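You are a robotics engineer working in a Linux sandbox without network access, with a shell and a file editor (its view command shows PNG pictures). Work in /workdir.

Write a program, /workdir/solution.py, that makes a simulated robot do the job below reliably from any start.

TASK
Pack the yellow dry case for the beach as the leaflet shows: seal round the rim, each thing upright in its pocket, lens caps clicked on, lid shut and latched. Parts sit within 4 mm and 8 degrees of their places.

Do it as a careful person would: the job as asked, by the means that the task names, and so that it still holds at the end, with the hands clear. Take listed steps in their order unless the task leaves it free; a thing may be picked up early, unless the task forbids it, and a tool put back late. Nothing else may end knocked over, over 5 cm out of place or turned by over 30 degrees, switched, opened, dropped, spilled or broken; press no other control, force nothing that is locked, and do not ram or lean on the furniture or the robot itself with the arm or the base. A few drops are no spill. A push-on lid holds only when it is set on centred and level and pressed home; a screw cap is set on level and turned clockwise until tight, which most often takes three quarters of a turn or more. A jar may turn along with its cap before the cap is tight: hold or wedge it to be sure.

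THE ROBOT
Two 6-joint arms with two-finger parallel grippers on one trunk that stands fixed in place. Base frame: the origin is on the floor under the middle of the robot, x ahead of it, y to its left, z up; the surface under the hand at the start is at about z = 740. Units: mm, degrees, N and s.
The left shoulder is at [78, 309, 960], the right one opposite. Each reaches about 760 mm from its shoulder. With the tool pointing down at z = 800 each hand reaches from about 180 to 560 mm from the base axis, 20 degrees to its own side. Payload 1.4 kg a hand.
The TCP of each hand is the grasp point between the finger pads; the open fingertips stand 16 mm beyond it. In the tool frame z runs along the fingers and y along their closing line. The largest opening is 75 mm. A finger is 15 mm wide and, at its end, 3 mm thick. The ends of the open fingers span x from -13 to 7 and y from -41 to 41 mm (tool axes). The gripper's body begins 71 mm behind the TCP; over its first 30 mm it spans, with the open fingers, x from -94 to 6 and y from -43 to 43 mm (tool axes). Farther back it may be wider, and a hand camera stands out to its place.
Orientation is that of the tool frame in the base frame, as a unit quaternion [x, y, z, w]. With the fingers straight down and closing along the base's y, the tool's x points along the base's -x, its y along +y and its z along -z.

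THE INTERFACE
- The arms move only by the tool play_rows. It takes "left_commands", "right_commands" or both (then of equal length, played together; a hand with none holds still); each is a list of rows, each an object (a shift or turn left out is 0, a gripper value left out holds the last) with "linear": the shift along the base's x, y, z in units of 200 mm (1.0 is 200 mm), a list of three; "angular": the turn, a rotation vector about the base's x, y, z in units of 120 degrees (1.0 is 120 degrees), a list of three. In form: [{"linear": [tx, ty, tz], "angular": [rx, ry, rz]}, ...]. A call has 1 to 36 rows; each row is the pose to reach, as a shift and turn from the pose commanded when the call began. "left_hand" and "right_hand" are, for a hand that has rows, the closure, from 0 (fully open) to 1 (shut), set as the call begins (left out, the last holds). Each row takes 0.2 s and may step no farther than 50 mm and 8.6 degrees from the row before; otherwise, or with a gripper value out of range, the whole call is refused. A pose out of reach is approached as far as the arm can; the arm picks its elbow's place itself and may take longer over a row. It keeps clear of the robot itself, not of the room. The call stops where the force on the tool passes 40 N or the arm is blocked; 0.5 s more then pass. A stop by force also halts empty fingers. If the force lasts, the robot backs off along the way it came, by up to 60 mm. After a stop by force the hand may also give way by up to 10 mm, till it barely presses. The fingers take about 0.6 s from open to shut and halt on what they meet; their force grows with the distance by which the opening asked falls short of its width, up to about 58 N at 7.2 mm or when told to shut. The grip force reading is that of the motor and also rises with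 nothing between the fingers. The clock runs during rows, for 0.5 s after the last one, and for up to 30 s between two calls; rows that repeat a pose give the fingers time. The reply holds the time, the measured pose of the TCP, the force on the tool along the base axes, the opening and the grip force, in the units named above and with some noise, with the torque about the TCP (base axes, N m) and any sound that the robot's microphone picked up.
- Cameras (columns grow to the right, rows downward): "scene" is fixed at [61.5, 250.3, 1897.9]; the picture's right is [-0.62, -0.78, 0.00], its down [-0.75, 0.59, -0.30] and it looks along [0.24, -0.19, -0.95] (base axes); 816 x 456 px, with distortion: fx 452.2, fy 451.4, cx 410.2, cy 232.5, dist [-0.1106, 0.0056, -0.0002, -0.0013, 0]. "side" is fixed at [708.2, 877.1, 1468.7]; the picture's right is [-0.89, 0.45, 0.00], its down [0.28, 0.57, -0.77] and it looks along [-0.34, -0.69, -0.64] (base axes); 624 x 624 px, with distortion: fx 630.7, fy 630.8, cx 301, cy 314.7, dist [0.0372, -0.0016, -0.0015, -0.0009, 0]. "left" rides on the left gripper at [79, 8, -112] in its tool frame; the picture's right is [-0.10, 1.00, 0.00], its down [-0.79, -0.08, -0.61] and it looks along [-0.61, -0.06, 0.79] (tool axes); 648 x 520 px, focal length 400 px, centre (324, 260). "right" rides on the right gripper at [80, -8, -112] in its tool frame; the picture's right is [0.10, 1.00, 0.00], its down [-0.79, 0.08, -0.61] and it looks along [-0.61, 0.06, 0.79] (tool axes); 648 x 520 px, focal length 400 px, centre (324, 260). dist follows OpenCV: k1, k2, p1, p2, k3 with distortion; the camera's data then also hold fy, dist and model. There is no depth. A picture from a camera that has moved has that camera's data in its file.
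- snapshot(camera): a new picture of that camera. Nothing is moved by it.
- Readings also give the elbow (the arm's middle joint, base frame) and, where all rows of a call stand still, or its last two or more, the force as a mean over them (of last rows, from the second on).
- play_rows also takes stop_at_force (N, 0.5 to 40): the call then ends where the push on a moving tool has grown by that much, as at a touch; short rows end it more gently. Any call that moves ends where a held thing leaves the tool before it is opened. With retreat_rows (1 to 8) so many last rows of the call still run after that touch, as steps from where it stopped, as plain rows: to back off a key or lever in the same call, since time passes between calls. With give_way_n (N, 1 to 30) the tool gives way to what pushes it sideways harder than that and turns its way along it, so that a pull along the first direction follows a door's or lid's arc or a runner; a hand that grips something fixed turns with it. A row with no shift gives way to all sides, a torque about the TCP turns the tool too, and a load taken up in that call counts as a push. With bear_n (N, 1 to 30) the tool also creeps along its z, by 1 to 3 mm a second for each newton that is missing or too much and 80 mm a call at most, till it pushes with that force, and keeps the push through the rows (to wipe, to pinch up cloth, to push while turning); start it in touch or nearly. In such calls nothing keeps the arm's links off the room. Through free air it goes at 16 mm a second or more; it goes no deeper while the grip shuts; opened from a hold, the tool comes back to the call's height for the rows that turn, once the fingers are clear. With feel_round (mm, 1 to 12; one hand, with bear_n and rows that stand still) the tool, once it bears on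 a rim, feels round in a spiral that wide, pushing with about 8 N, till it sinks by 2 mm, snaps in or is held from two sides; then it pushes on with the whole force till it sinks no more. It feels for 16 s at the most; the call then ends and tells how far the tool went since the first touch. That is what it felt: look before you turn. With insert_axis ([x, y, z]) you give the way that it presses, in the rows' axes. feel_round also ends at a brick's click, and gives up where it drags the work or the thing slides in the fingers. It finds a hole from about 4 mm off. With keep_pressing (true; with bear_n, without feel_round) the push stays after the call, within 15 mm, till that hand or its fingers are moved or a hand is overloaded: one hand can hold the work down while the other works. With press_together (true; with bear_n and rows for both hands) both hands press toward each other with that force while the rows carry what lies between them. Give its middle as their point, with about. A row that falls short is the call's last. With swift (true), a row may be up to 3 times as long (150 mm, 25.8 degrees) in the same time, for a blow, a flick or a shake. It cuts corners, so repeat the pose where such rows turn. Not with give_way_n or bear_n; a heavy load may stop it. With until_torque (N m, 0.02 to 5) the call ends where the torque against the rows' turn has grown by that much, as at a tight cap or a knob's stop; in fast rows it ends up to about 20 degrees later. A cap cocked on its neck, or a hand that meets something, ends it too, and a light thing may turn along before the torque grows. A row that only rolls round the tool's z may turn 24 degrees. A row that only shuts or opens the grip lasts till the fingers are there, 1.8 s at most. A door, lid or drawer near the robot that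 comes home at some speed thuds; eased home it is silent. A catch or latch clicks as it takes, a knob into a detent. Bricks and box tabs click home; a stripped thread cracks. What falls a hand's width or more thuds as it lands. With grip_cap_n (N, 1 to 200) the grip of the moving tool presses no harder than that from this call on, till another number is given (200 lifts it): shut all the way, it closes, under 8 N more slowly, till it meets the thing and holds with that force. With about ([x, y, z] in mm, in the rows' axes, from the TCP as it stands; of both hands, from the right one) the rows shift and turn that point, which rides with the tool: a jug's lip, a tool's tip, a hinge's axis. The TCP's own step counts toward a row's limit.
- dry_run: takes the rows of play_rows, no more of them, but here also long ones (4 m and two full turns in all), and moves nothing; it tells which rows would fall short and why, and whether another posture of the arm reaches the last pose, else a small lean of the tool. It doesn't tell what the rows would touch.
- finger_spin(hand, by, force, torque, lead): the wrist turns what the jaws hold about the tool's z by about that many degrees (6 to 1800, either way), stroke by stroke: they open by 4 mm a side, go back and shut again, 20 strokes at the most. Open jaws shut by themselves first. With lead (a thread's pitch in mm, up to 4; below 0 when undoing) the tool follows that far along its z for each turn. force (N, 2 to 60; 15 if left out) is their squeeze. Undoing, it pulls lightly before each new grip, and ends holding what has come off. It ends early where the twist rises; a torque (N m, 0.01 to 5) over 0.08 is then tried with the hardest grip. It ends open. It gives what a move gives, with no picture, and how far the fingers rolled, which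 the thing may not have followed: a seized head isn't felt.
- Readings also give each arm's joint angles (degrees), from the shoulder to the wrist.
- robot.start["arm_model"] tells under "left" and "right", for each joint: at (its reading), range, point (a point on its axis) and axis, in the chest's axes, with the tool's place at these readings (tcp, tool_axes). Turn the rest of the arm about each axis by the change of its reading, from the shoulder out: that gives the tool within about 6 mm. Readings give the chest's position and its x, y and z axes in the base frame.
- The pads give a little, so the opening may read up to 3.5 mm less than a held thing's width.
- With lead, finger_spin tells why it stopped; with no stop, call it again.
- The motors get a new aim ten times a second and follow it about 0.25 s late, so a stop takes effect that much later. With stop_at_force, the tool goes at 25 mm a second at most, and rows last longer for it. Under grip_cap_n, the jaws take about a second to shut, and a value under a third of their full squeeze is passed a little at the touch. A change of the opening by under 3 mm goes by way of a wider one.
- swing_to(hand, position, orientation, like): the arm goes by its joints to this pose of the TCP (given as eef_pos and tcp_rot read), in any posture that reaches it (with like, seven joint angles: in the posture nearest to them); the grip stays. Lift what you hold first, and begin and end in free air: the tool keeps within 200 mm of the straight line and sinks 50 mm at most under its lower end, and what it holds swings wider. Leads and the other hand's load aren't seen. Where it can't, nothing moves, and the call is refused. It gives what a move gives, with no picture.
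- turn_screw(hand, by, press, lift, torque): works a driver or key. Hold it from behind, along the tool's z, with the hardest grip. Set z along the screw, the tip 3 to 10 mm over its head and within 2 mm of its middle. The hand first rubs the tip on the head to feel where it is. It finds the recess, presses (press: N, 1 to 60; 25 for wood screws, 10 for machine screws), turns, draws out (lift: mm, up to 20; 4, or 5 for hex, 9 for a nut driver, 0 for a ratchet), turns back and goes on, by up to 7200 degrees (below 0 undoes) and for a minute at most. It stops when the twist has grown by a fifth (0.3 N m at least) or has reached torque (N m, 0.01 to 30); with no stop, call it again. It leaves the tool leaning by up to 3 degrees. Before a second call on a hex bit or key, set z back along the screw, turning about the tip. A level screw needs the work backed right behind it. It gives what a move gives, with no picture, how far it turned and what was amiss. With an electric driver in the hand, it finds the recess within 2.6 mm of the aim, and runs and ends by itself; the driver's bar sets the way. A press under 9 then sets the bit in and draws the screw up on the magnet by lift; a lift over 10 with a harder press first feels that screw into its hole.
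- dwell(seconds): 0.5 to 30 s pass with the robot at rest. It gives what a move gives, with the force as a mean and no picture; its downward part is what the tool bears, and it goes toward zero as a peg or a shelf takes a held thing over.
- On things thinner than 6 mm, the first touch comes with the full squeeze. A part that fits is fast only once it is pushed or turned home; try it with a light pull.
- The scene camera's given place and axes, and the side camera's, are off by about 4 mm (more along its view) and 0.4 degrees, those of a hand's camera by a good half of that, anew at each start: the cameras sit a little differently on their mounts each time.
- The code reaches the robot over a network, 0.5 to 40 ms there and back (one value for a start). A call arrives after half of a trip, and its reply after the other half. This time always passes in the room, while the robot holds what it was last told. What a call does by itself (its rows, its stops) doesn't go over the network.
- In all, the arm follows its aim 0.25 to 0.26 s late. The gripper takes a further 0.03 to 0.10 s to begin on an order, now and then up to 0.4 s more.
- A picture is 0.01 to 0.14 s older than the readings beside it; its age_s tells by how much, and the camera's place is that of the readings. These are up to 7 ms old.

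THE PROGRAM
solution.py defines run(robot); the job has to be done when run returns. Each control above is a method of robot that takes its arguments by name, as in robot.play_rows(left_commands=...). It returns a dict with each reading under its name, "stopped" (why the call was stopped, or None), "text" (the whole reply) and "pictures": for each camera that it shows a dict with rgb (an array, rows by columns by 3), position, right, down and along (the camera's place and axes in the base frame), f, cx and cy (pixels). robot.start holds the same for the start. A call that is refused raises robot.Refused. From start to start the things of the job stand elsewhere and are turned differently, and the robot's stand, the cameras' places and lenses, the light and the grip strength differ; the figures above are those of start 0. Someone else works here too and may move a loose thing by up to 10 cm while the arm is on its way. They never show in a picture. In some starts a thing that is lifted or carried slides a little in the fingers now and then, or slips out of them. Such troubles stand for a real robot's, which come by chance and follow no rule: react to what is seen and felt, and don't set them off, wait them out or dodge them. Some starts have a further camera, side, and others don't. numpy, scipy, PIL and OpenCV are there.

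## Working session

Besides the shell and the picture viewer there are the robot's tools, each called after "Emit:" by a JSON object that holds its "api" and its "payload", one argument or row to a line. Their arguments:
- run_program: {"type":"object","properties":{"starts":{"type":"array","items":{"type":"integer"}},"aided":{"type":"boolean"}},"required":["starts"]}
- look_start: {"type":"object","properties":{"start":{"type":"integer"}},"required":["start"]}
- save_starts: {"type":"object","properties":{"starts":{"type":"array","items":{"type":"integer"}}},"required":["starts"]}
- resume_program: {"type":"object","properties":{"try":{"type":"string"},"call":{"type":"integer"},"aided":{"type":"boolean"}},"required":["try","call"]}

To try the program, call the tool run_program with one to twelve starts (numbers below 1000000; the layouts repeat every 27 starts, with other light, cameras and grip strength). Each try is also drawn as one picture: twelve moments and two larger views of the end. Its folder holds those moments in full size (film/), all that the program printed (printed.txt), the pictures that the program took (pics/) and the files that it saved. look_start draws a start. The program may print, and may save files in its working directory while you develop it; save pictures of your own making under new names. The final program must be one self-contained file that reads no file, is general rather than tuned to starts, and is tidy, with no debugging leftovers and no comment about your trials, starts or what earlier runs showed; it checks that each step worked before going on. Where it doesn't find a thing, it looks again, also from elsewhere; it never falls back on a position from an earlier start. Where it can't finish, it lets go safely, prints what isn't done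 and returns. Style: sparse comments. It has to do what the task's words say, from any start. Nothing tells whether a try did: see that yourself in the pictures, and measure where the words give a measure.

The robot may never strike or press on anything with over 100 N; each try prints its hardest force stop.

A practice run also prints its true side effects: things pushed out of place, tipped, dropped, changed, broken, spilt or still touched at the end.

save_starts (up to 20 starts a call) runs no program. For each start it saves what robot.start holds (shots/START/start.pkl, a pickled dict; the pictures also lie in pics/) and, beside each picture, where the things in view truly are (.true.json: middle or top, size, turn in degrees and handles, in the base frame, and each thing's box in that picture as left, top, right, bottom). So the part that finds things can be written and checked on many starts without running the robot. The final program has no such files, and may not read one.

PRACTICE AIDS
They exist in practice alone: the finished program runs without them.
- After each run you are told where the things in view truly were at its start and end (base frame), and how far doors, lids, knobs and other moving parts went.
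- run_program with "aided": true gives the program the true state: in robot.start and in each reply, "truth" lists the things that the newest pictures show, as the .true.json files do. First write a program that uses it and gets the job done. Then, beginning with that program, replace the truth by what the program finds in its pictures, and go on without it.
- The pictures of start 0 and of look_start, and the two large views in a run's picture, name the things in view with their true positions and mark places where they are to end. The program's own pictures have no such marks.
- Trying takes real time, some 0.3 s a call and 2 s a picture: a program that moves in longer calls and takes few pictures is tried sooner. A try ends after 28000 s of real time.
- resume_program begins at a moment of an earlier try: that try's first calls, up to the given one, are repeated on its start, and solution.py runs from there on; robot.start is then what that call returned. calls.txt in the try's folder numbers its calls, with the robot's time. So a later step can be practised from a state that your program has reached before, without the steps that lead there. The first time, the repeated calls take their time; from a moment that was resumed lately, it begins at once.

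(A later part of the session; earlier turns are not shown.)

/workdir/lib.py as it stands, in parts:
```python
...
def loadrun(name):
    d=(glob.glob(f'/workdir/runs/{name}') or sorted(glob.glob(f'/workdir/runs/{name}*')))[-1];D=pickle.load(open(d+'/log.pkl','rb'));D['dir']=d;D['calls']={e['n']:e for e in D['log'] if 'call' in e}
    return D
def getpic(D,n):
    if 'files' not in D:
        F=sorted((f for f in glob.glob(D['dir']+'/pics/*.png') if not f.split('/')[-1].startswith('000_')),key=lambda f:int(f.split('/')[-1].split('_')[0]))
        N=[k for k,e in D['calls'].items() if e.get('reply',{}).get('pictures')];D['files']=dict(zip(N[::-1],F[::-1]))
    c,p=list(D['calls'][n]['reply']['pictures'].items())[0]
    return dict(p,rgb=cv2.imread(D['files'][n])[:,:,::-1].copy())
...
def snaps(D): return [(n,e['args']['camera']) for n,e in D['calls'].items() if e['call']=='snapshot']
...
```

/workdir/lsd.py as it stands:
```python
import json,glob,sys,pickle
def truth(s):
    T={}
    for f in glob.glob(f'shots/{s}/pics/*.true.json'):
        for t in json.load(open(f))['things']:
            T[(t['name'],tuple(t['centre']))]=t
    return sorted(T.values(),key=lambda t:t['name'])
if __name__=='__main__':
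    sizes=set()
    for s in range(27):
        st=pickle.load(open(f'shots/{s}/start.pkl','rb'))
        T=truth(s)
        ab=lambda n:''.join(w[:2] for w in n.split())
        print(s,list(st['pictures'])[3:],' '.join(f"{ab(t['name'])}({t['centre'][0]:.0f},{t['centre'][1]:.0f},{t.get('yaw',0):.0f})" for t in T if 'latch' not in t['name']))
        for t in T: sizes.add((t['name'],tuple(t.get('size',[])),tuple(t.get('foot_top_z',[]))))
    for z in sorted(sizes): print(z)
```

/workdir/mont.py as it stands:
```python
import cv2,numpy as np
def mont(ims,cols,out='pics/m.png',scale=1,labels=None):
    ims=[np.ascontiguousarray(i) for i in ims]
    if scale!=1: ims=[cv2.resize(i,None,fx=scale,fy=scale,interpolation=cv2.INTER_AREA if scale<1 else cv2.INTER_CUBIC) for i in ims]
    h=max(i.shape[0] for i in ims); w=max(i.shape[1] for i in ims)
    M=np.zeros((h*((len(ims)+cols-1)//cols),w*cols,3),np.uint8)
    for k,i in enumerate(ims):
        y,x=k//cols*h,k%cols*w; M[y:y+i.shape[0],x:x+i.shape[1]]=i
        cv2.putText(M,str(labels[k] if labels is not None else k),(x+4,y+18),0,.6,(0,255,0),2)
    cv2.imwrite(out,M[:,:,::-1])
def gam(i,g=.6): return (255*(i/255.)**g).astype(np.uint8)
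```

Emit:
{"api": "run_program", "payload": {
  "starts": [217,219,220,222,224,226,228,231,233,236],
  "aided": true
}}

```text
start 217: the program ran to its end; ended at 1082 s after 380 calls; force stops 0; side effects: none; picture: runs/038_start217/film.png
truly, at the start (base frame, mm): dry case middle [517.0, 50.0, 766.0], turned -90.0 degrees; wide lens middle [369.0, 388.0, 767.0], turned -86.0 degrees; macro lens middle [386.0, 308.0, 771.0], turned -125.0 degrees; spare phone middle [604.0, -253.0, 779.0], turned -87.0 degrees; camera card middle [552.0, -215.0, 762.0], turned -87.0 degrees; camera card middle [556.0, -295.0, 762.0], turned -87.0 degrees; orange power bank middle [533.0, -126.0, 769.0], turned -180.0 degrees; spare battery middle [395.0, -397.0, 766.0], turned 116.0 degrees; spare battery middle [341.0, -105.0, 766.0], turned 61.0 degrees; spare battery middle [736.0, -115.0, 766.0], turned -14.0 degrees; pocket card reader middle [342.0, -255.0, 763.0], turned -151.0 degrees; silica gel canister middle [479.0, -221.0, 763.0], turned 0.0 degrees; case seal middle [657.0, 388.0, 746.0], turned -159.0 degrees; large lens cap middle [422.0, 619.0, 746.0], turned -66.0 degrees; small lens cap middle [369.0, 222.0, 746.0], turned 103.0 degrees; left dry case latch middle [392.0, 118.0, 769.0], turned to 65.0 degrees (shut 0.0, open 65.0)
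truly, at the end (base frame, mm): dry case middle [517.0, 50.0, 766.0], turned -90.0 degrees; wide lens middle [557.0, 135.0, 779.0], turned -102.0 degrees; macro lens middle [477.0, 135.0, 783.0], turned 145.0 degrees; spare phone middle [567.0, -41.0, 796.0], turned -109.0 degrees; camera card middle [553.0, -216.0, 762.0], turned -87.0 degrees; camera card middle [557.0, -296.0, 762.0], turned -87.0 degrees; orange power bank middle [529.0, 35.0, 781.0], turned -90.0 degrees; spare battery middle [395.0, -397.0, 766.0], turned 116.0 degrees; spare battery middle [341.0, -105.0, 766.0], turned 61.0 degrees; spare battery middle [736.0, -115.0, 766.0], turned -14.0 degrees; pocket card reader middle [342.0, -255.0, 763.0], turned -151.0 degrees; silica gel canister middle [479.0, -221.0, 763.0], turned 0.0 degrees; case seal middle [518.0, 51.0, 782.0], turned 90.0 degrees; large lens cap middle [557.0, 135.0, 806.0], turned -96.0 degrees; small lens cap middle [477.0, 135.0, 814.0], turned 178.0 degrees; left dry case latch middle [392.0, 118.0, 769.0], turned to 65.0 degrees (shut 0.0, open 65.0)
truly, parts that move: left dry case latch turns from 0 (shut) to 65 (open) degrees: 65 at the start, 65 to 65 on the way, 65 at the end; right dry case latch turns from 0 (shut) to 65 (open) degrees: 65 at the start, 65 to 65 on the way, 65 at the end; dry case lid turns from 0 (shut) to 122 (open) degrees: 122 at the start, 122 to 122 on the way, 122 at the end
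SKIP the phone does not stay in its place

start 219: the program ran to its end; ended at 1467 s after 643 calls; force stops 0; side effects: none; picture: runs/038_start219/film.png
truly, at the start (base frame, mm): dry case middle [557.0, 212.0, 766.0], turned -44.0 degrees; wide lens middle [330.0, 779.0, 767.0], turned -23.0 degrees; macro lens middle [348.0, 440.0, 771.0], turned -178.0 degrees; spare phone middle [553.0, -142.0, 779.0], turned -109.0 degrees; camera card middle [519.0, -88.0, 762.0], turned -109.0 degrees; camera card middle [493.0, -163.0, 762.0], turned -109.0 degrees; orange power bank middle [395.0, -224.0, 769.0], turned 3.0 degrees; spare battery middle [407.0, -47.0, 766.0], turned 21.0 degrees; spare battery middle [342.0, -284.0, 766.0], turned -133.0 degrees; spare battery middle [547.0, -13.0, 766.0], turned 110.0 degrees; pocket card reader middle [283.0, 270.0, 763.0], turned -45.0 degrees; silica gel canister middle [404.0, -133.0, 763.0], turned -100.0 degrees; case seal middle [588.0, 638.0, 746.0], turned -52.0 degrees; large lens cap middle [342.0, 540.0, 746.0], turned -13.0 degrees; small lens cap middle [328.0, 357.0, 746.0], turned -47.0 degrees; left dry case latch middle [421.0, 169.0, 769.0], turned to 65.0 degrees (shut 0.0, open 65.0)
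truly, at the end (base frame, mm): dry case middle [557.0, 212.0, 766.0], turned -44.0 degrees; wide lens middle [524.0, 300.0, 779.0], turned -126.0 degrees; macro lens middle [469.0, 241.0, 783.0], turned 133.0 degrees; spare phone middle [624.0, 227.0, 785.0], turned -44.0 degrees; camera card middle [613.0, 128.0, 779.0], turned -44.0 degrees; camera card middle [591.0, 104.0, 779.0], turned -44.0 degrees; orange power bank middle [577.0, 210.0, 781.0], turned -44.0 degrees; spare battery middle [549.0, 159.0, 778.0], turned 136.0 degrees; spare battery middle [529.0, 179.0, 778.0], turned -44.0 degrees; spare battery middle [509.0, 200.0, 778.0], turned 136.0 degrees; pocket card reader middle [573.0, 139.0, 775.0], turned 136.0 degrees; silica gel canister middle [636.0, 153.0, 775.0], turned -114.0 degrees; case seal middle [557.0, 213.0, 782.0], turned -44.0 degrees; large lens cap middle [524.0, 300.0, 806.0], turned 49.0 degrees; small lens cap middle [469.0, 241.0, 814.0], turned -137.0 degrees; left dry case latch middle [436.0, 184.0, 787.0], turned to 0.0 degrees (shut 0.0, open 65.0)
truly, parts that move: left dry case latch turns from 0 (shut) to 65 (open) degrees: 65 at the start, 0 to 65 on the way, 0 at the end; dry case lid turns from 0 (shut) to 122 (open) degrees: 122 at the start, -0 to 122 on the way, -0 at the end; right dry case latch turns from 0 (shut) to 65 (open) degrees: 65 at the start, -0 to 65 on the way, 0 at the end
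done

start 220: the program ran to its end; ended at 1076 s after 404 calls; force stops 0; side effects: none; picture: runs/038_start220/film.png
truly, at the start (base frame, mm): dry case middle [493.0, 154.0, 766.0], turned -93.0 degrees; wide lens middle [343.0, 633.0, 767.0], turned 171.0 degrees; macro lens middle [316.0, 413.0, 771.0], turned 95.0 degrees; spare phone middle [562.0, -166.0, 779.0], turned -87.0 degrees; camera card middle [510.0, -129.0, 762.0], turned -87.0 degrees; camera card middle [514.0, -209.0, 762.0], turned -87.0 degrees; orange power bank middle [388.0, -56.0, 769.0], turned -76.0 degrees; spare battery middle [320.0, 23.0, 766.0], turned -143.0 degrees; spare battery middle [524.0, -27.0, 766.0], turned -124.0 degrees; spare battery middle [588.0, -32.0, 766.0], turned -139.0 degrees; pocket card reader middle [417.0, -216.0, 763.0], turned 128.0 degrees; silica gel canister middle [451.0, -108.0, 763.0], turned 151.0 degrees; case seal middle [694.0, 514.0, 746.0], turned 43.0 degrees; large lens cap middle [453.0, 550.0, 746.0], turned 46.0 degrees; small lens cap middle [398.0, 347.0, 746.0], turned -106.0 degrees; left dry case latch middle [370.0, 228.0, 769.0], turned to 65.0 degrees (shut 0.0, open 65.0)
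truly, at the end (base frame, mm): dry case middle [493.0, 154.0, 766.0], turned -93.0 degrees; wide lens middle [537.0, 237.0, 779.0], turned -87.0 degrees; macro lens middle [456.0, 239.0, 783.0], turned 2.0 degrees; spare phone middle [563.0, 90.0, 817.0], turned -92.0 degrees; camera card middle [510.0, -129.0, 762.0], turned -87.0 degrees; camera card middle [514.0, -209.0, 762.0], turned -87.0 degrees; orange power bank middle [504.0, 138.0, 781.0], turned -92.0 degrees; spare battery middle [320.0, 23.0, 766.0], turned -143.0 degrees; spare battery middle [524.0, -27.0, 766.0], turned -124.0 degrees; spare battery middle [588.0, -32.0, 766.0], turned -139.0 degrees; pocket card reader middle [417.0, -216.0, 763.0], turned 128.0 degrees; silica gel canister middle [451.0, -108.0, 763.0], turned 151.0 degrees; case seal middle [493.0, 153.0, 782.0], turned 87.0 degrees; large lens cap middle [537.0, 237.0, 806.0], turned 13.0 degrees; small lens cap middle [456.0, 239.0, 814.0], turned -48.0 degrees; left dry case latch middle [370.0, 228.0, 769.0], turned to 65.0 degrees (shut 0.0, open 65.0)
truly, parts that move: left dry case latch turns from 0 (shut) to 65 (open) degrees: 65 at the start, 65 to 65 on the way, 65 at the end; dry case lid turns from 0 (shut) to 122 (open) degrees: 122 at the start, 122 to 122 on the way, 122 at the end; right dry case latch turns from 0 (shut) to 65 (open) degrees: 65 at the start, 65 to 65 on the way, 65 at the end
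SKIP the phone does not stay in its place

start 222: the program ran to its end; ended at 1253 s after 608 calls; force stops 0; side effects: none; picture: runs/038_start222/film.png
truly, at the start (base frame, mm): dry case middle [442.0, 109.0, 766.0], turned -94.0 degrees; wide lens middle [267.0, 645.0, 767.0], turned 23.0 degrees; macro lens middle [297.0, 331.0, 771.0], turned 109.0 degrees; spare phone middle [547.0, -208.0, 779.0], turned -65.0 degrees; camera card middle [484.0, -193.0, 762.0], turned -65.0 degrees; camera card middle [518.0, -266.0, 762.0], turned -65.0 degrees; orange power bank middle [247.0, 27.0, 769.0], turned -67.0 degrees; spare battery middle [299.0, -119.0, 766.0], turned -174.0 degrees; spare battery middle [241.0, -236.0, 766.0], turned -15.0 degrees; spare battery middle [361.0, -80.0, 766.0], turned 55.0 degrees; pocket card reader middle [457.0, -369.0, 763.0], turned 14.0 degrees; silica gel canister middle [335.0, -327.0, 763.0], turned -103.0 degrees; case seal middle [589.0, 412.0, 746.0], turned -17.0 degrees; large lens cap middle [296.0, 452.0, 746.0], turned 124.0 degrees; small lens cap middle [236.0, 248.0, 746.0], turned -74.0 degrees; left dry case latch middle [321.0, 185.0, 769.0], turned to 65.0 degrees (shut 0.0, open 65.0)
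truly, at the end (base frame, mm): dry case middle [443.0, 109.0, 766.0], turned -95.0 degrees; wide lens middle [490.0, 189.0, 779.0], turned 63.0 degrees; macro lens middle [411.0, 196.0, 783.0], turned 15.0 degrees; spare phone middle [495.0, 67.0, 785.0], turned -95.0 degrees; camera card middle [413.0, 13.0, 779.0], turned -95.0 degrees; camera card middle [380.0, 17.0, 779.0], turned -95.0 degrees; orange power bank middle [455.0, 93.0, 781.0], turned -95.0 degrees; spare battery middle [403.0, 140.0, 778.0], turned -95.0 degrees; spare battery middle [398.0, 82.0, 778.0], turned -95.0 degrees; spare battery middle [399.0, 111.0, 778.0], turned -95.0 degrees; pocket card reader middle [395.0, 51.0, 775.0], turned -95.0 degrees; silica gel canister middle [447.0, 11.0, 775.0], turned 43.0 degrees; case seal middle [444.0, 109.0, 782.0], turned -95.0 degrees; large lens cap middle [490.0, 189.0, 806.0], turned -166.0 degrees; small lens cap middle [411.0, 196.0, 814.0], turned -4.0 degrees; left dry case latch middle [345.0, 186.0, 787.0], turned to 0.0 degrees (shut 0.0, open 65.0)
truly, parts that move: left dry case latch turns from 0 (shut) to 65 (open) degrees: 65 at the start, 0 to 65 on the way, 0 at the end; dry case lid turns from 0 (shut) to 122 (open) degrees: 122 at the start, -0 to 122 on the way, -0 at the end; right dry case latch turns from 0 (shut) to 65 (open) degrees: 65 at the start, -0 to 65 on the way, 0 at the end
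done

start 224: the program ran to its end; ended at 1305 s after 646 calls; force stops 0; side effects: none; picture: runs/038_start224/film.png
truly, at the start (base frame, mm): dry case middle [435.0, 107.0, 766.0], turned -90.0 degrees; wide lens middle [249.0, 626.0, 767.0], turned 145.0 degrees; macro lens middle [273.0, 244.0, 771.0], turned -6.0 degrees; spare phone middle [514.0, -232.0, 779.0], turned -93.0 degrees; camera card middle [466.0, -189.0, 762.0], turned -93.0 degrees; camera card middle [462.0, -269.0, 762.0], turned -93.0 degrees; orange power bank middle [315.0, -202.0, 769.0], turned -151.0 degrees; spare battery middle [590.0, -90.0, 766.0], turned 41.0 degrees; spare battery middle [295.0, 4.0, 766.0], turned 15.0 degrees; spare battery middle [307.0, -74.0, 766.0], turned 20.0 degrees; pocket card reader middle [429.0, -348.0, 763.0], turned -82.0 degrees; silica gel canister middle [407.0, -250.0, 763.0], turned 173.0 degrees; case seal middle [484.0, 395.0, 746.0], turned 0.0 degrees; large lens cap middle [269.0, 470.0, 746.0], turned -100.0 degrees; small lens cap middle [430.0, 564.0, 746.0], turned 42.0 degrees; right dry case latch middle [309.0, 39.0, 769.0], turned to 65.0 degrees (shut 0.0, open 65.0)
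truly, at the end (base frame, mm): dry case middle [435.0, 107.0, 766.0], turned -91.0 degrees; wide lens middle [476.0, 191.0, 779.0], turned 55.0 degrees; macro lens middle [396.0, 192.0, 783.0], turned -97.0 degrees; spare phone middle [491.0, 70.0, 785.0], turned -91.0 degrees; camera card middle [410.0, 10.0, 779.0], turned -90.0 degrees; camera card middle [378.0, 10.0, 779.0], turned -91.0 degrees; orange power bank middle [447.0, 90.0, 781.0], turned -90.0 degrees; spare battery middle [392.0, 77.0, 778.0], turned 90.0 degrees; spare battery middle [392.0, 135.0, 778.0], turned -90.0 degrees; spare battery middle [393.0, 106.0, 778.0], turned -91.0 degrees; pocket card reader middle [392.0, 47.0, 775.0], turned -90.0 degrees; silica gel canister middle [446.0, 10.0, 775.0], turned 98.0 degrees; case seal middle [436.0, 108.0, 782.0], turned -91.0 degrees; large lens cap middle [476.0, 191.0, 806.0], turned 155.0 degrees; small lens cap middle [396.0, 192.0, 814.0], turned -64.0 degrees; left dry case latch middle [331.0, 176.0, 787.0], turned to 0.0 degrees (shut 0.0, open 65.0)
truly, parts that move: right dry case latch turns from 0 (shut) to 65 (open) degrees: 65 at the start, 0 to 65 on the way, 0 at the end; left dry case latch turns from 0 (shut) to 65 (open) degrees: 65 at the start, 0 to 65 on the way, 0 at the end; dry case lid turns from 0 (shut) to 122 (open) degrees: 122 at the start, -0 to 122 on the way, -0 at the end
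done

start 226: the program ran to its end; ended at 1574 s after 705 calls; force stops 0; side effects: none; picture: runs/038_start226/film.png
truly, at the start (base frame, mm): dry case middle [517.0, 3.0, 766.0], turned -85.0 degrees; wide lens middle [443.0, 529.0, 767.0], turned 8.0 degrees; macro lens middle [306.0, 365.0, 771.0], turned 155.0 degrees; spare phone middle [580.0, -344.0, 779.0], turned -82.0 degrees; camera card middle [525.0, -311.0, 762.0], turned -82.0 degrees; camera card middle [536.0, -390.0, 762.0], turned -82.0 degrees; orange power bank middle [336.0, -378.0, 769.0], turned -161.0 degrees; spare battery middle [355.0, -173.0, 766.0], turned 169.0 degrees; spare battery middle [404.0, -278.0, 766.0], turned 63.0 degrees; spare battery middle [408.0, -216.0, 766.0], turned -51.0 degrees; pocket card reader middle [458.0, -230.0, 763.0], turned -127.0 degrees; silica gel canister middle [352.0, -236.0, 763.0], turned -105.0 degrees; case seal middle [693.0, 285.0, 746.0], turned -176.0 degrees; large lens cap middle [341.0, 13.0, 746.0], turned -95.0 degrees; small lens cap middle [412.0, 243.0, 746.0], turned 2.0 degrees; left dry case latch middle [386.0, 60.0, 769.0], turned to 65.0 degrees (shut 0.0, open 65.0)
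truly, at the end (base frame, mm): dry case middle [517.0, 4.0, 766.0], turned -85.0 degrees; wide lens middle [550.0, 91.0, 779.0], turned -17.0 degrees; macro lens middle [471.0, 85.0, 783.0], turned -155.0 degrees; spare phone middle [576.0, -30.0, 785.0], turned -85.0 degrees; camera card middle [469.0, -98.0, 779.0], turned -85.0 degrees; camera card middle [501.0, -95.0, 779.0], turned -85.0 degrees; orange power bank middle [531.0, -10.0, 781.0], turned 94.0 degrees; spare battery middle [473.0, 27.0, 778.0], turned 95.0 degrees; spare battery middle [474.0, -2.0, 778.0], turned 94.0 degrees; spare battery middle [477.0, -30.0, 778.0], turned -86.0 degrees; pocket card reader middle [479.0, -61.0, 775.0], turned -85.0 degrees; silica gel canister middle [537.0, -92.0, 775.0], turned -85.0 degrees; case seal middle [517.0, 5.0, 782.0], turned 94.0 degrees; large lens cap middle [550.0, 91.0, 806.0], turned 0.0 degrees; small lens cap middle [471.0, 85.0, 814.0], turned 7.0 degrees; left dry case latch middle [408.0, 64.0, 787.0], turned to 0.0 degrees (shut 0.0, open 65.0)
truly, parts that move: left dry case latch turns from 0 (shut) to 65 (open) degrees: 65 at the start, -0 to 65 on the way, 0 at the end; right dry case latch turns from 0 (shut) to 65 (open) degrees: 65 at the start, 0 to 65 on the way, 0 at the end; dry case lid turns from 0 (shut) to 122 (open) degrees: 122 at the start, -0 to 122 on the way, -0 at the end
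done

start 228: the program ran to its end; ended at 601 s after 272 calls; force stops 0; side effects: none; picture: runs/038_start228/film.png
truly, at the start (base frame, mm): dry case middle [510.0, 104.0, 766.0], turned -90.0 degrees; wide lens middle [456.0, 539.0, 767.0], turned 27.0 degrees; macro lens middle [426.0, 388.0, 771.0], turned -23.0 degrees; spare phone middle [665.0, -142.0, 779.0], turned -86.0 degrees; camera card middle [612.0, -105.0, 762.0], turned -86.0 degrees; camera card middle [618.0, -185.0, 762.0], turned -86.0 degrees; orange power bank middle [542.0, -336.0, 769.0], turned -23.0 degrees; spare battery middle [352.0, 126.0, 766.0], turned 68.0 degrees; spare battery middle [535.0, -160.0, 766.0], turned -38.0 degrees; spare battery middle [483.0, -99.0, 766.0], turned -60.0 degrees; pocket card reader middle [379.0, -122.0, 763.0], turned -91.0 degrees; silica gel canister middle [403.0, -313.0, 763.0], turned 32.0 degrees; case seal middle [678.0, 436.0, 746.0], turned -109.0 degrees; large lens cap middle [346.0, 298.0, 746.0], turned 160.0 degrees; small lens cap middle [432.0, 310.0, 746.0], turned 69.0 degrees; right dry case latch middle [384.0, 37.0, 769.0], turned to 65.0 degrees (shut 0.0, open 65.0)
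truly, at the end (base frame, mm): dry case middle [510.0, 104.0, 766.0], turned -90.0 degrees; wide lens middle [549.0, 187.0, 779.0], turned 147.0 degrees; macro lens middle [468.0, 188.0, 783.0], turned -114.0 degrees; spare phone middle [570.0, -153.0, 755.0], turned -87.0 degrees; camera card middle [613.0, -106.0, 762.0], turned -87.0 degrees; camera card middle [617.0, -186.0, 762.0], turned -87.0 degrees; orange power bank middle [522.0, 88.0, 781.0], turned 90.0 degrees; spare battery middle [352.0, 126.0, 766.0], turned 68.0 degrees; spare battery middle [515.0, -166.0, 766.0], turned -39.0 degrees; spare battery middle [483.0, -99.0, 766.0], turned -60.0 degrees; pocket card reader middle [379.0, -122.0, 763.0], turned -91.0 degrees; silica gel canister middle [403.0, -313.0, 763.0], turned 32.0 degrees; case seal middle [510.0, 104.0, 782.0], turned -90.0 degrees; large lens cap middle [549.0, 187.0, 806.0], turned 40.0 degrees; small lens cap middle [468.0, 188.0, 814.0], turned 76.0 degrees; left dry case latch middle [385.0, 173.0, 769.0], turned to 65.0 degrees (shut 0.0, open 65.0)
truly, parts that move: right dry case latch turns from 0 (shut) to 65 (open) degrees: 65 at the start, 65 to 65 on the way, 65 at the end; left dry case latch turns from 0 (shut) to 65 (open) degrees: 65 at the start, 65 to 65 on the way, 65 at the end; dry case lid turns from 0 (shut) to 122 (open) degrees: 122 at the start, 122 to 122 on the way, 122 at the end
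SKIP no hand can bring the phone to its place

start 231: the program ran to its end; ended at 1194 s after 592 calls; force stops 0; side effects: none; picture: runs/038_start231/film.png
truly, at the start (base frame, mm): dry case middle [386.0, -11.0, 766.0], turned -92.0 degrees; wide lens middle [315.0, 393.0, 767.0], turned -90.0 degrees; macro lens middle [475.0, 190.0, 771.0], turned -28.0 degrees; spare phone middle [555.0, -267.0, 779.0], turned -101.0 degrees; camera card middle [514.0, -218.0, 762.0], turned -101.0 degrees; camera card middle [499.0, -297.0, 762.0], turned -101.0 degrees; orange power bank middle [551.0, -451.0, 769.0], turned -161.0 degrees; spare battery middle [280.0, -401.0, 766.0], turned -90.0 degrees; spare battery middle [357.0, -344.0, 766.0], turned 93.0 degrees; spare battery middle [320.0, -205.0, 766.0], turned -69.0 degrees; pocket card reader middle [252.0, -215.0, 763.0], turned 51.0 degrees; silica gel canister middle [415.0, -204.0, 763.0], turned -41.0 degrees; case seal middle [590.0, 368.0, 746.0], turned -8.0 degrees; large lens cap middle [296.0, 296.0, 746.0], turned -98.0 degrees; small lens cap middle [285.0, 191.0, 746.0], turned 73.0 degrees; left dry case latch middle [264.0, 62.0, 769.0], turned to 65.0 degrees (shut 0.0, open 65.0)
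truly, at the end (base frame, mm): dry case middle [399.0, -13.0, 766.0], turned -91.0 degrees; wide lens middle [440.0, 69.0, 779.0], turned -46.0 degrees; macro lens middle [360.0, 71.0, 783.0], turned -119.0 degrees; spare phone middle [453.0, -53.0, 785.0], turned -92.0 degrees; camera card middle [340.0, -109.0, 779.0], turned -91.0 degrees; camera card middle [374.0, -111.0, 779.0], turned -91.0 degrees; orange power bank middle [411.0, -29.0, 781.0], turned -91.0 degrees; spare battery middle [355.0, -43.0, 778.0], turned -91.0 degrees; spare battery middle [355.0, 14.0, 778.0], turned 89.0 degrees; spare battery middle [355.0, -15.0, 778.0], turned -91.0 degrees; pocket card reader middle [353.0, -74.0, 775.0], turned 89.0 degrees; silica gel canister middle [409.0, -111.0, 775.0], turned 156.0 degrees; case seal middle [399.0, -13.0, 782.0], turned -91.0 degrees; large lens cap middle [440.0, 69.0, 806.0], turned 172.0 degrees; small lens cap middle [360.0, 71.0, 814.0], turned -49.0 degrees; right dry case latch middle [293.0, -79.0, 787.0], turned to 0.1 degrees (shut 0.0, open 65.0)
truly, parts that move: left dry case latch turns from 0 (shut) to 65 (open) degrees: 65 at the start, 0.1 to 65 on the way, 0.1 at the end; right dry case latch turns from 0 (shut) to 65 (open) degrees: 65 at the start, 0.1 to 65 on the way, 0.1 at the end; dry case lid turns from 0 (shut) to 122 (open) degrees: 122 at the start, -0 to 122 on the way, -0 at the end
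done

start 233: the program ran to its end; ended at 695 s after 269 calls; force stops 0; side effects: none; picture: runs/038_start233/film.png
truly, at the start (base frame, mm): dry case middle [418.0, 200.0, 766.0], turned -90.0 degrees; wide lens middle [276.0, 629.0, 767.0], turned 102.0 degrees; macro lens middle [339.0, 386.0, 771.0], turned 136.0 degrees; spare phone middle [568.0, -126.0, 779.0], turned -87.0 degrees; camera card middle [516.0, -89.0, 762.0], turned -87.0 degrees; camera card middle [520.0, -169.0, 762.0], turned -87.0 degrees; orange power bank middle [403.0, -19.0, 769.0], turned 106.0 degrees; spare battery middle [501.0, 22.0, 766.0], turned 72.0 degrees; spare battery middle [267.0, -205.0, 766.0], turned 44.0 degrees; spare battery middle [375.0, -170.0, 766.0], turned -82.0 degrees; pocket card reader middle [444.0, -198.0, 763.0], turned -86.0 degrees; silica gel canister middle [332.0, -22.0, 763.0], turned 141.0 degrees; case seal middle [597.0, 590.0, 746.0], turned 81.0 degrees; large lens cap middle [409.0, 652.0, 746.0], turned 113.0 degrees; small lens cap middle [225.0, 248.0, 746.0], turned -145.0 degrees; left dry case latch middle [292.0, 268.0, 769.0], turned to 65.0 degrees (shut 0.0, open 65.0)
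truly, at the end (base frame, mm): dry case middle [418.0, 200.0, 766.0], turned -90.0 degrees; wide lens middle [457.0, 285.0, 779.0], turned 57.0 degrees; macro lens middle [376.0, 285.0, 783.0], turned 46.0 degrees; spare phone middle [524.0, 87.0, 816.0], turned -93.0 degrees; camera card middle [516.0, -89.0, 762.0], turned -87.0 degrees; camera card middle [522.0, -169.0, 762.0], turned -87.0 degrees; orange power bank middle [429.0, 185.0, 781.0], turned 90.0 degrees; spare battery middle [501.0, 22.0, 766.0], turned 72.0 degrees; spare battery middle [267.0, -205.0, 766.0], turned 44.0 degrees; spare battery middle [375.0, -170.0, 766.0], turned -82.0 degrees; pocket card reader middle [444.0, -198.0, 763.0], turned -86.0 degrees; silica gel canister middle [332.0, -22.0, 763.0], turned 141.0 degrees; case seal middle [418.0, 200.0, 782.0], turned 90.0 degrees; large lens cap middle [457.0, 285.0, 806.0], turned 128.0 degrees; small lens cap middle [376.0, 285.0, 814.0], turned 156.0 degrees; left dry case latch middle [292.0, 268.0, 769.0], turned to 65.0 degrees (shut 0.0, open 65.0)
truly, parts that move: left dry case latch turns from 0 (shut) to 65 (open) degrees: 65 at the start, 65 to 65 on the way, 65 at the end; right dry case latch turns from 0 (shut) to 65 (open) degrees: 65 at the start, 65 to 65 on the way, 65 at the end; dry case lid turns from 0 (shut) to 122 (open) degrees: 122 at the start, 122 to 122 on the way, 122 at the end
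SKIP the phone is not to be found

start 236: the program ran to its end; ended at 1524 s after 677 calls; force stops 0; side effects: none; picture: runs/038_start236/film.png
truly, at the start (base frame, mm): dry case middle [359.0, 47.0, 766.0], turned -86.0 degrees; wide lens middle [234.0, 509.0, 767.0], turned -60.0 degrees; macro lens middle [243.0, 311.0, 771.0], turned -80.0 degrees; spare phone middle [436.0, -248.0, 779.0], turned -81.0 degrees; camera card middle [381.0, -216.0, 762.0], turned -81.0 degrees; camera card middle [393.0, -295.0, 762.0], turned -81.0 degrees; orange power bank middle [279.0, -246.0, 769.0], turned 8.0 degrees; spare battery middle [323.0, -481.0, 766.0], turned -21.0 degrees; spare battery middle [558.0, -64.0, 766.0], turned 63.0 degrees; spare battery middle [198.0, 40.0, 766.0], turned 64.0 degrees; pocket card reader middle [204.0, -92.0, 763.0], turned -139.0 degrees; silica gel canister middle [256.0, -340.0, 763.0], turned 13.0 degrees; case seal middle [552.0, 433.0, 746.0], turned 75.0 degrees; large lens cap middle [198.0, 384.0, 746.0], turned -90.0 degrees; small lens cap middle [325.0, 283.0, 746.0], turned 91.0 degrees; left dry case latch middle [230.0, 107.0, 769.0], turned to 65.0 degrees (shut 0.0, open 65.0)
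truly, at the end (base frame, mm): dry case middle [368.0, 44.0, 766.0], turned -83.0 degrees; wide lens middle [398.0, 132.0, 779.0], turned -129.0 degrees; macro lens middle [318.0, 123.0, 783.0], turned -163.0 degrees; spare phone middle [427.0, 12.0, 785.0], turned -84.0 degrees; camera card middle [325.0, -60.0, 779.0], turned -83.0 degrees; camera card middle [356.0, -57.0, 779.0], turned -83.0 degrees; orange power bank middle [381.0, 28.0, 781.0], turned 96.0 degrees; spare battery middle [325.0, 36.0, 778.0], turned 96.0 degrees; spare battery middle [328.0, 9.0, 778.0], turned 97.0 degrees; spare battery middle [321.0, 65.0, 778.0], turned 97.0 degrees; pocket card reader middle [332.0, -24.0, 775.0], turned -83.0 degrees; silica gel canister middle [391.0, -53.0, 775.0], turned 109.0 degrees; case seal middle [369.0, 43.0, 782.0], turned 96.0 degrees; large lens cap middle [398.0, 132.0, 806.0], turned -158.0 degrees; small lens cap middle [318.0, 123.0, 814.0], turned -49.0 degrees; left dry case latch middle [257.0, 99.0, 787.0], turned to 0.0 degrees (shut 0.0, open 65.0)
truly, parts that move: left dry case latch turns from 0 (shut) to 65 (open) degrees: 65 at the start, 0 to 65 on the way, 0 at the end; right dry case latch turns from 0 (shut) to 65 (open) degrees: 65 at the start, 0.1 to 65 on the way, 0.1 at the end; dry case lid turns from 0 (shut) to 122 (open) degrees: 122 at the start, -0 to 122 on the way, -0 at the end
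done
```

```bash
cd /workdir; grep -h -B12 FAULT runs/038_*/o.txt | grep " plan " | cut -c1-80 | sort -k3 | awk '{print $3,$4}' | uniq -c | head -20; for s in 217 220 228 233; do echo == $s; awk '/plan name=phone/{f=1} f' runs/038_start$s/o.txt | grep -E "plan|SETBACK|FAULT|fallen|face|changes|gripped|elsewhere" | cut -c1-170 | head -24; done
```

```text
      2 name=battery hand=left
      1 name=battery hand=right
      2 name=card hand=right
      2 name=card reader
      1 name=large cap
      1 name=macro lens
      1 name=phone hand=left
      5 name=phone hand=right
      2 name=small cap
      1 name=wide lens
== 217
224 plan name=phone hand=right cost=14.9 passes=0 tilt=40
229 gripped width=8.8 slid=[0.4 -0. 0.1 -0. -0.1 -0. ] force=50.0
232 FAULT k=10 of=15
235 SETBACK why=the right arm was stopped on its way: the held thing left the tool
240 changes at=[[571.0, -44.0], [599.0, -252.0]] odds=[40.5 5.3]
245 fallen name=phone merits=[278.5 258.4 249.6] at=[578.9 -47.1 781.1] up=[-0. 1. 0.] bedded=True
247 face colour=[60. 77.6 85.1] count=100 up=[-0. 1. 0.]
250 plan name=phone hand=right cost=11.0 passes=1 tilt=90
252 SETBACK why=the phone is not where it was
254 changes at=[] odds=[]
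259 fallen name=phone merits=[280.4 268.9 251.2 245.1] at=[579. -47.4 781.1] up=[-0. 1. 0.] bedded=True
262 plan name=phone hand=right cost=16.1 passes=1 tilt=90
264 SETBACK why=the phone is not where it was
266 changes at=[] odds=[]
271 fallen name=phone merits=[280.3 277.7 259.2 258.7] at=[578.9 -47.4 781.2] up=[-0. 1. 0.] bedded=True
274 plan name=phone hand=right cost=18.0 passes=1 tilt=90
276 SETBACK why=the phone is not where it was
278 changes at=[] odds=[]
283 fallen name=phone merits=[277.7 275.3 257. 256.3] at=[578.9 -47.5 781.2] up=[-0. 1. 0.] bedded=True
286 plan name=phone hand=right cost=20.0 passes=1 tilt=90
288 SETBACK why=the phone is not where it was
290 changes at=[] odds=[]
295 fallen name=phone merits=[280.7 280.2 255.7 250.8] at=[578.9 -47.6 781.2] up=[-0. 1. 0.] bedded=True
298 plan name=phone hand=right cost=22.1 passes=1 tilt=90
== 220
203 plan name=phone hand=right cost=9.0 passes=0 tilt=55
209 gripped width=8.6 slid=[0.4 -0. 0.2 0. -0.1 0. ] force=52.8
212 FAULT k=15 of=18
215 SETBACK why=the right arm was stopped on its way: the held thing left the tool
220 changes at=[[571.0, 92.0], [563.0, -168.0]] odds=[14.8 5.1]
224 fallen name=phone merits=[149.6 180.1 176.2 168.1 129.3] at=[574.6 113.1 776.3] up=[-0. -1. -0.] bedded=False
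229 fallen name=phone merits=[251.4 197.2 190.2 195.3 176.8] at=[564.2 -163.1 781.5] up=[-0. -0.1 1. ] bedded=False
231 plan name=phone hand=right cost=13.3 passes=0 tilt=50
234 SETBACK why=the phone is not where it was
236 changes at=[] odds=[]
240 changes at=[] odds=[]
244 fallen name=phone merits=[256.7 250.6 191.2 206.3 185.3] at=[565. -164.8 783.8] up=[-0. -0.1 1. ] bedded=False
246 plan name=phone hand=right cost=15.2 passes=0 tilt=50
249 SETBACK why=the phone is not where it was
251 changes at=[] odds=[]
255 changes at=[] odds=[]
259 fallen name=phone merits=[254.3 243.4 201.2 190.7 168.3] at=[564.4 -163.3 781.8] up=[-0.1 -0.1 1. ] bedded=False
261 plan name=phone hand=right cost=16.6 passes=0 tilt=50
264 SETBACK why=the phone is not where it was
266 changes at=[] odds=[]
270 changes at=[] odds=[]
274 fallen name=phone merits=[253.5 245.7 203. 199. 200.8] at=[564.9 -163.4 781.8] up=[-0. -0.1 1. ] bedded=False
276 plan name=phone hand=right cost=13.5 passes=1 tilt=40
284 gripped width=0.0 slid=[-0.6 -0. 0.5 0. 0.2 -0. ] force=41.4
== 228
231 plan name=phone hand=right cost=26.0 passes=1 tilt=20
238 gripped width=8.8 slid=[0.7 0. -0.7 -0. 0.3 -0. ] force=56.4
241 FAULT k=2 of=10
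244 SETBACK why=the right arm was stopped on its way: the held thing left the tool
253 changes at=[[575.0, -152.0]] odds=[51.]
257 fallen name=phone merits=[233.9 231.4 219.2 131.3 125.8] at=[568.7 -153.8 752.7] up=[-0. 0.9 -0.3] bedded=False
259 face colour=[30.4 53.2 59.2] count=121 up=[-0. 0.9 -0.3]
259 SETBACK why=no plan
261 changes at=[[575.0, -152.0]] odds=[51.1]
265 fallen name=phone merits=[264.7 261.9 229. 215.9 177.1] at=[568.1 -152.8 752.1] up=[-0. 0.9 -0.3] bedded=False
265 SETBACK why=no plan
267 changes at=[[575.0, -152.0]] odds=[51.]
271 fallen name=phone merits=[261. 258.1 226.1 215. 189.6] at=[568.9 -154.1 753.5] up=[-0. 0.9 -0.3] bedded=False
271 SETBACK why=no hand can bring the phone to its place
== 233
224 plan name=phone hand=right cost=6.6 passes=0 tilt=50
232 gripped width=8.5 slid=[-0.2 0. 0. 0. -0.2 0. ] force=50.4
235 FAULT k=11 of=18
238 SETBACK why=the right arm was stopped on its way: the held thing left the tool
244 changes at=[[546.0, 72.0], [570.0, -128.0]] odds=[48.5 7.2]
249 fallen name=phone merits=[169.2 199.4 153.1 169.3 110.6] at=[526. 78.9 812.8] up=[0.1 -0.7 0.8] bedded=False
254 fallen name=phone merits=[210.3 196. 201.5 187.7 182.6 173.5] at=[583.3 -148.5 794.2] up=[0.4 -0. 0.9] bedded=False
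259 fallen name=phone merits=[139.4] at=[535.3 76.6 781. ] up=[0.1 -0.8 0.5] bedded=False
263 fallen name=phone merits=[111.9 120. 89.2 118.3 85.6] at=[564.5 81.9 784. ] up=[0. -0. -1.] bedded=False
268 fallen name=phone merits=[207.7 186.3 185.5 201.3 164.9] at=[563.5 -137.9 789.9] up=[-0. -0. 1.] bedded=True
268 SETBACK why=the phone is not to be found
```

```bash
cd /workdir && cat > /tmp/a.py <<'E'
from lib import *
ims=[];L=[]
for s,ns in ((217,(243,245,252)),(220,(222,224,229)),(228,(255,257,259)),(233,(247,249,254))):
    D=loadrun(f'038_start{s}');S=[n for n,c in snaps(D) if c!='scene']
    for n in ns:
        n=min(S,key=lambda k:abs(k-n));ims.append(gam(getpic(D,n)['rgb'])[:400]);L.append(f'{s} {n}')
mont(ims,3,'/tmp/m.png',.75,L)
E
OMP_NUM_THREADS=1 python3 - < /tmp/a.py | head
```

```text
(no output)
```

View /tmp/m.png

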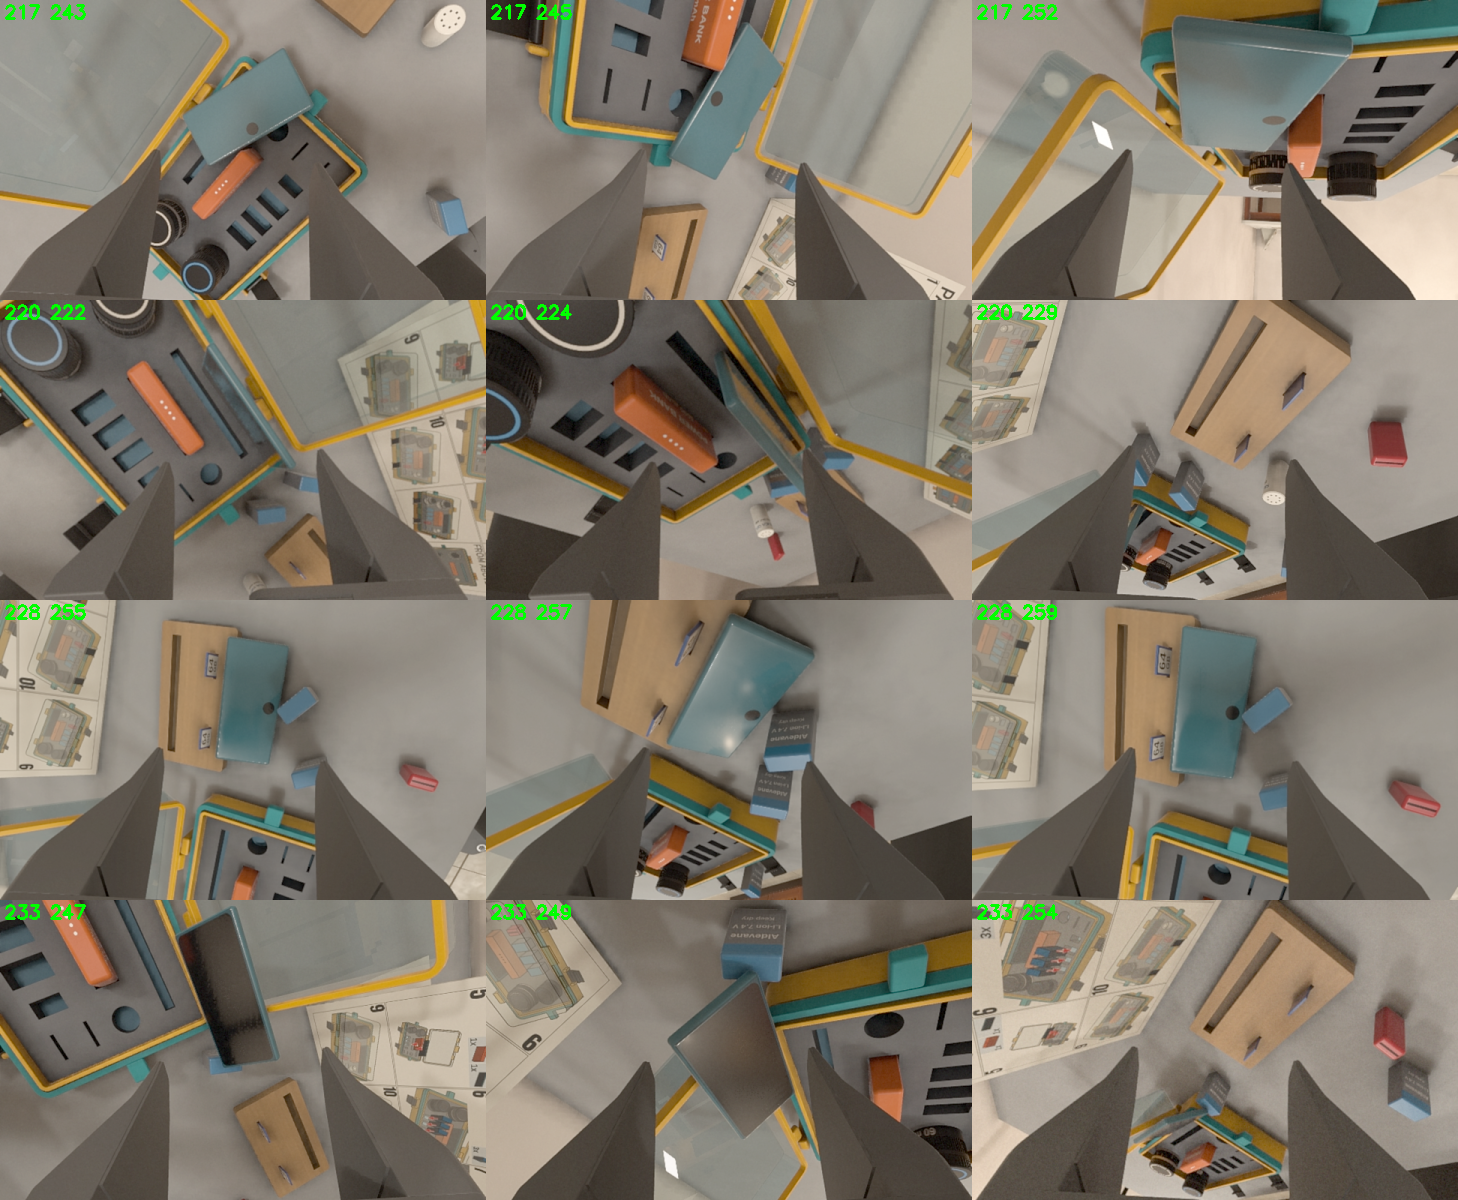

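```bash
cd /workdir && n=0; for d in runs/0*; do [ -f $d/o.txt ] || continue; grep -q "^def play" $d/solution.py && continue; grep -q "name=card " $d/o.txt && n=$((n+1)); awk -v d=$(basename $d) '/ plan /{p=$3" "$4; n=$1; g=0; seen=0} /gripped/{g=$1; w=$3} !seen && (/TEXT.*left the tool/ || /not in the fingers/){print d, p, "after grip +"$1-g, w; seen=1}' $d/o.txt; done | tail -50; echo; ls -d runs/0* | wc -l; for d in runs/0*; do [ -f $d/o.txt ] || continue; grep -q "^def play" $d/solution.py && continue; grep -q "name=card " $d/o.txt && echo $d; done | wc -l
```

```text
015_start2 name=macro lens after grip +2 width=46.1
015_start2 name=power bank after grip +2 width=20.6
016_start1 name=lid hand=left after grip +617 width=1.1
019_start21 name=lid hand=right after grip +458 width=1.2
024_start6 name=battery hand=right after grip +4 width=17.2
027_start10 name=small cap after grip +0 width=0.0
027_start22 name=macro lens after grip +2 width=45.9
027_start23 name=power bank after grip +4 width=20.6
027_start24 name=card hand=right after grip +22 width=1.1
027_start26 name=card hand=right after grip +0 width=0.0
027_start3 name=small cap after grip +0 width=0.0
027_start41 name=seal hand=left after grip +0 width=0.0
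027_start5 name=battery hand=left after grip +0 width=0.0
027_start5 name=battery hand=left after grip +0 width=0.0
027_start5 name=battery hand=right after grip +0 width=0.0
027_start5 name=card hand=right after grip +0 width=0.0
027_start5 name=card hand=right after grip +0 width=0.0
028_start12 name=small cap after grip +0 width=0.0
028_start16 name=canister hand=left after grip +0 width=0.0
028_start23 name=wide lens after grip +4 width=53.9
028_start5 name=canister hand=right after grip +0 width=0.0
028_start5 name=canister hand=right after grip +0 width=0.0
028_start5 name=card hand=left after grip +0 width=0.0
031_start29 name=seal hand=left after grip +0 width=0.0
031_start37 name=small cap after grip +0 width=0.0
035_start59 name=macro lens after grip +2 width=46.0
035_start59 name=phone hand=right after grip +4 width=8.7
035_start70 name=seal hand=left after grip +0 width=0.0
036_start163 name=small cap after grip +0 width=0.0
036_start164 name=seal hand=left after grip +4 width=5.1
036_start176 name=seal hand=left after grip +6 width=5.1
036_start179 name=small cap after grip +0 width=0.0

135
92
```

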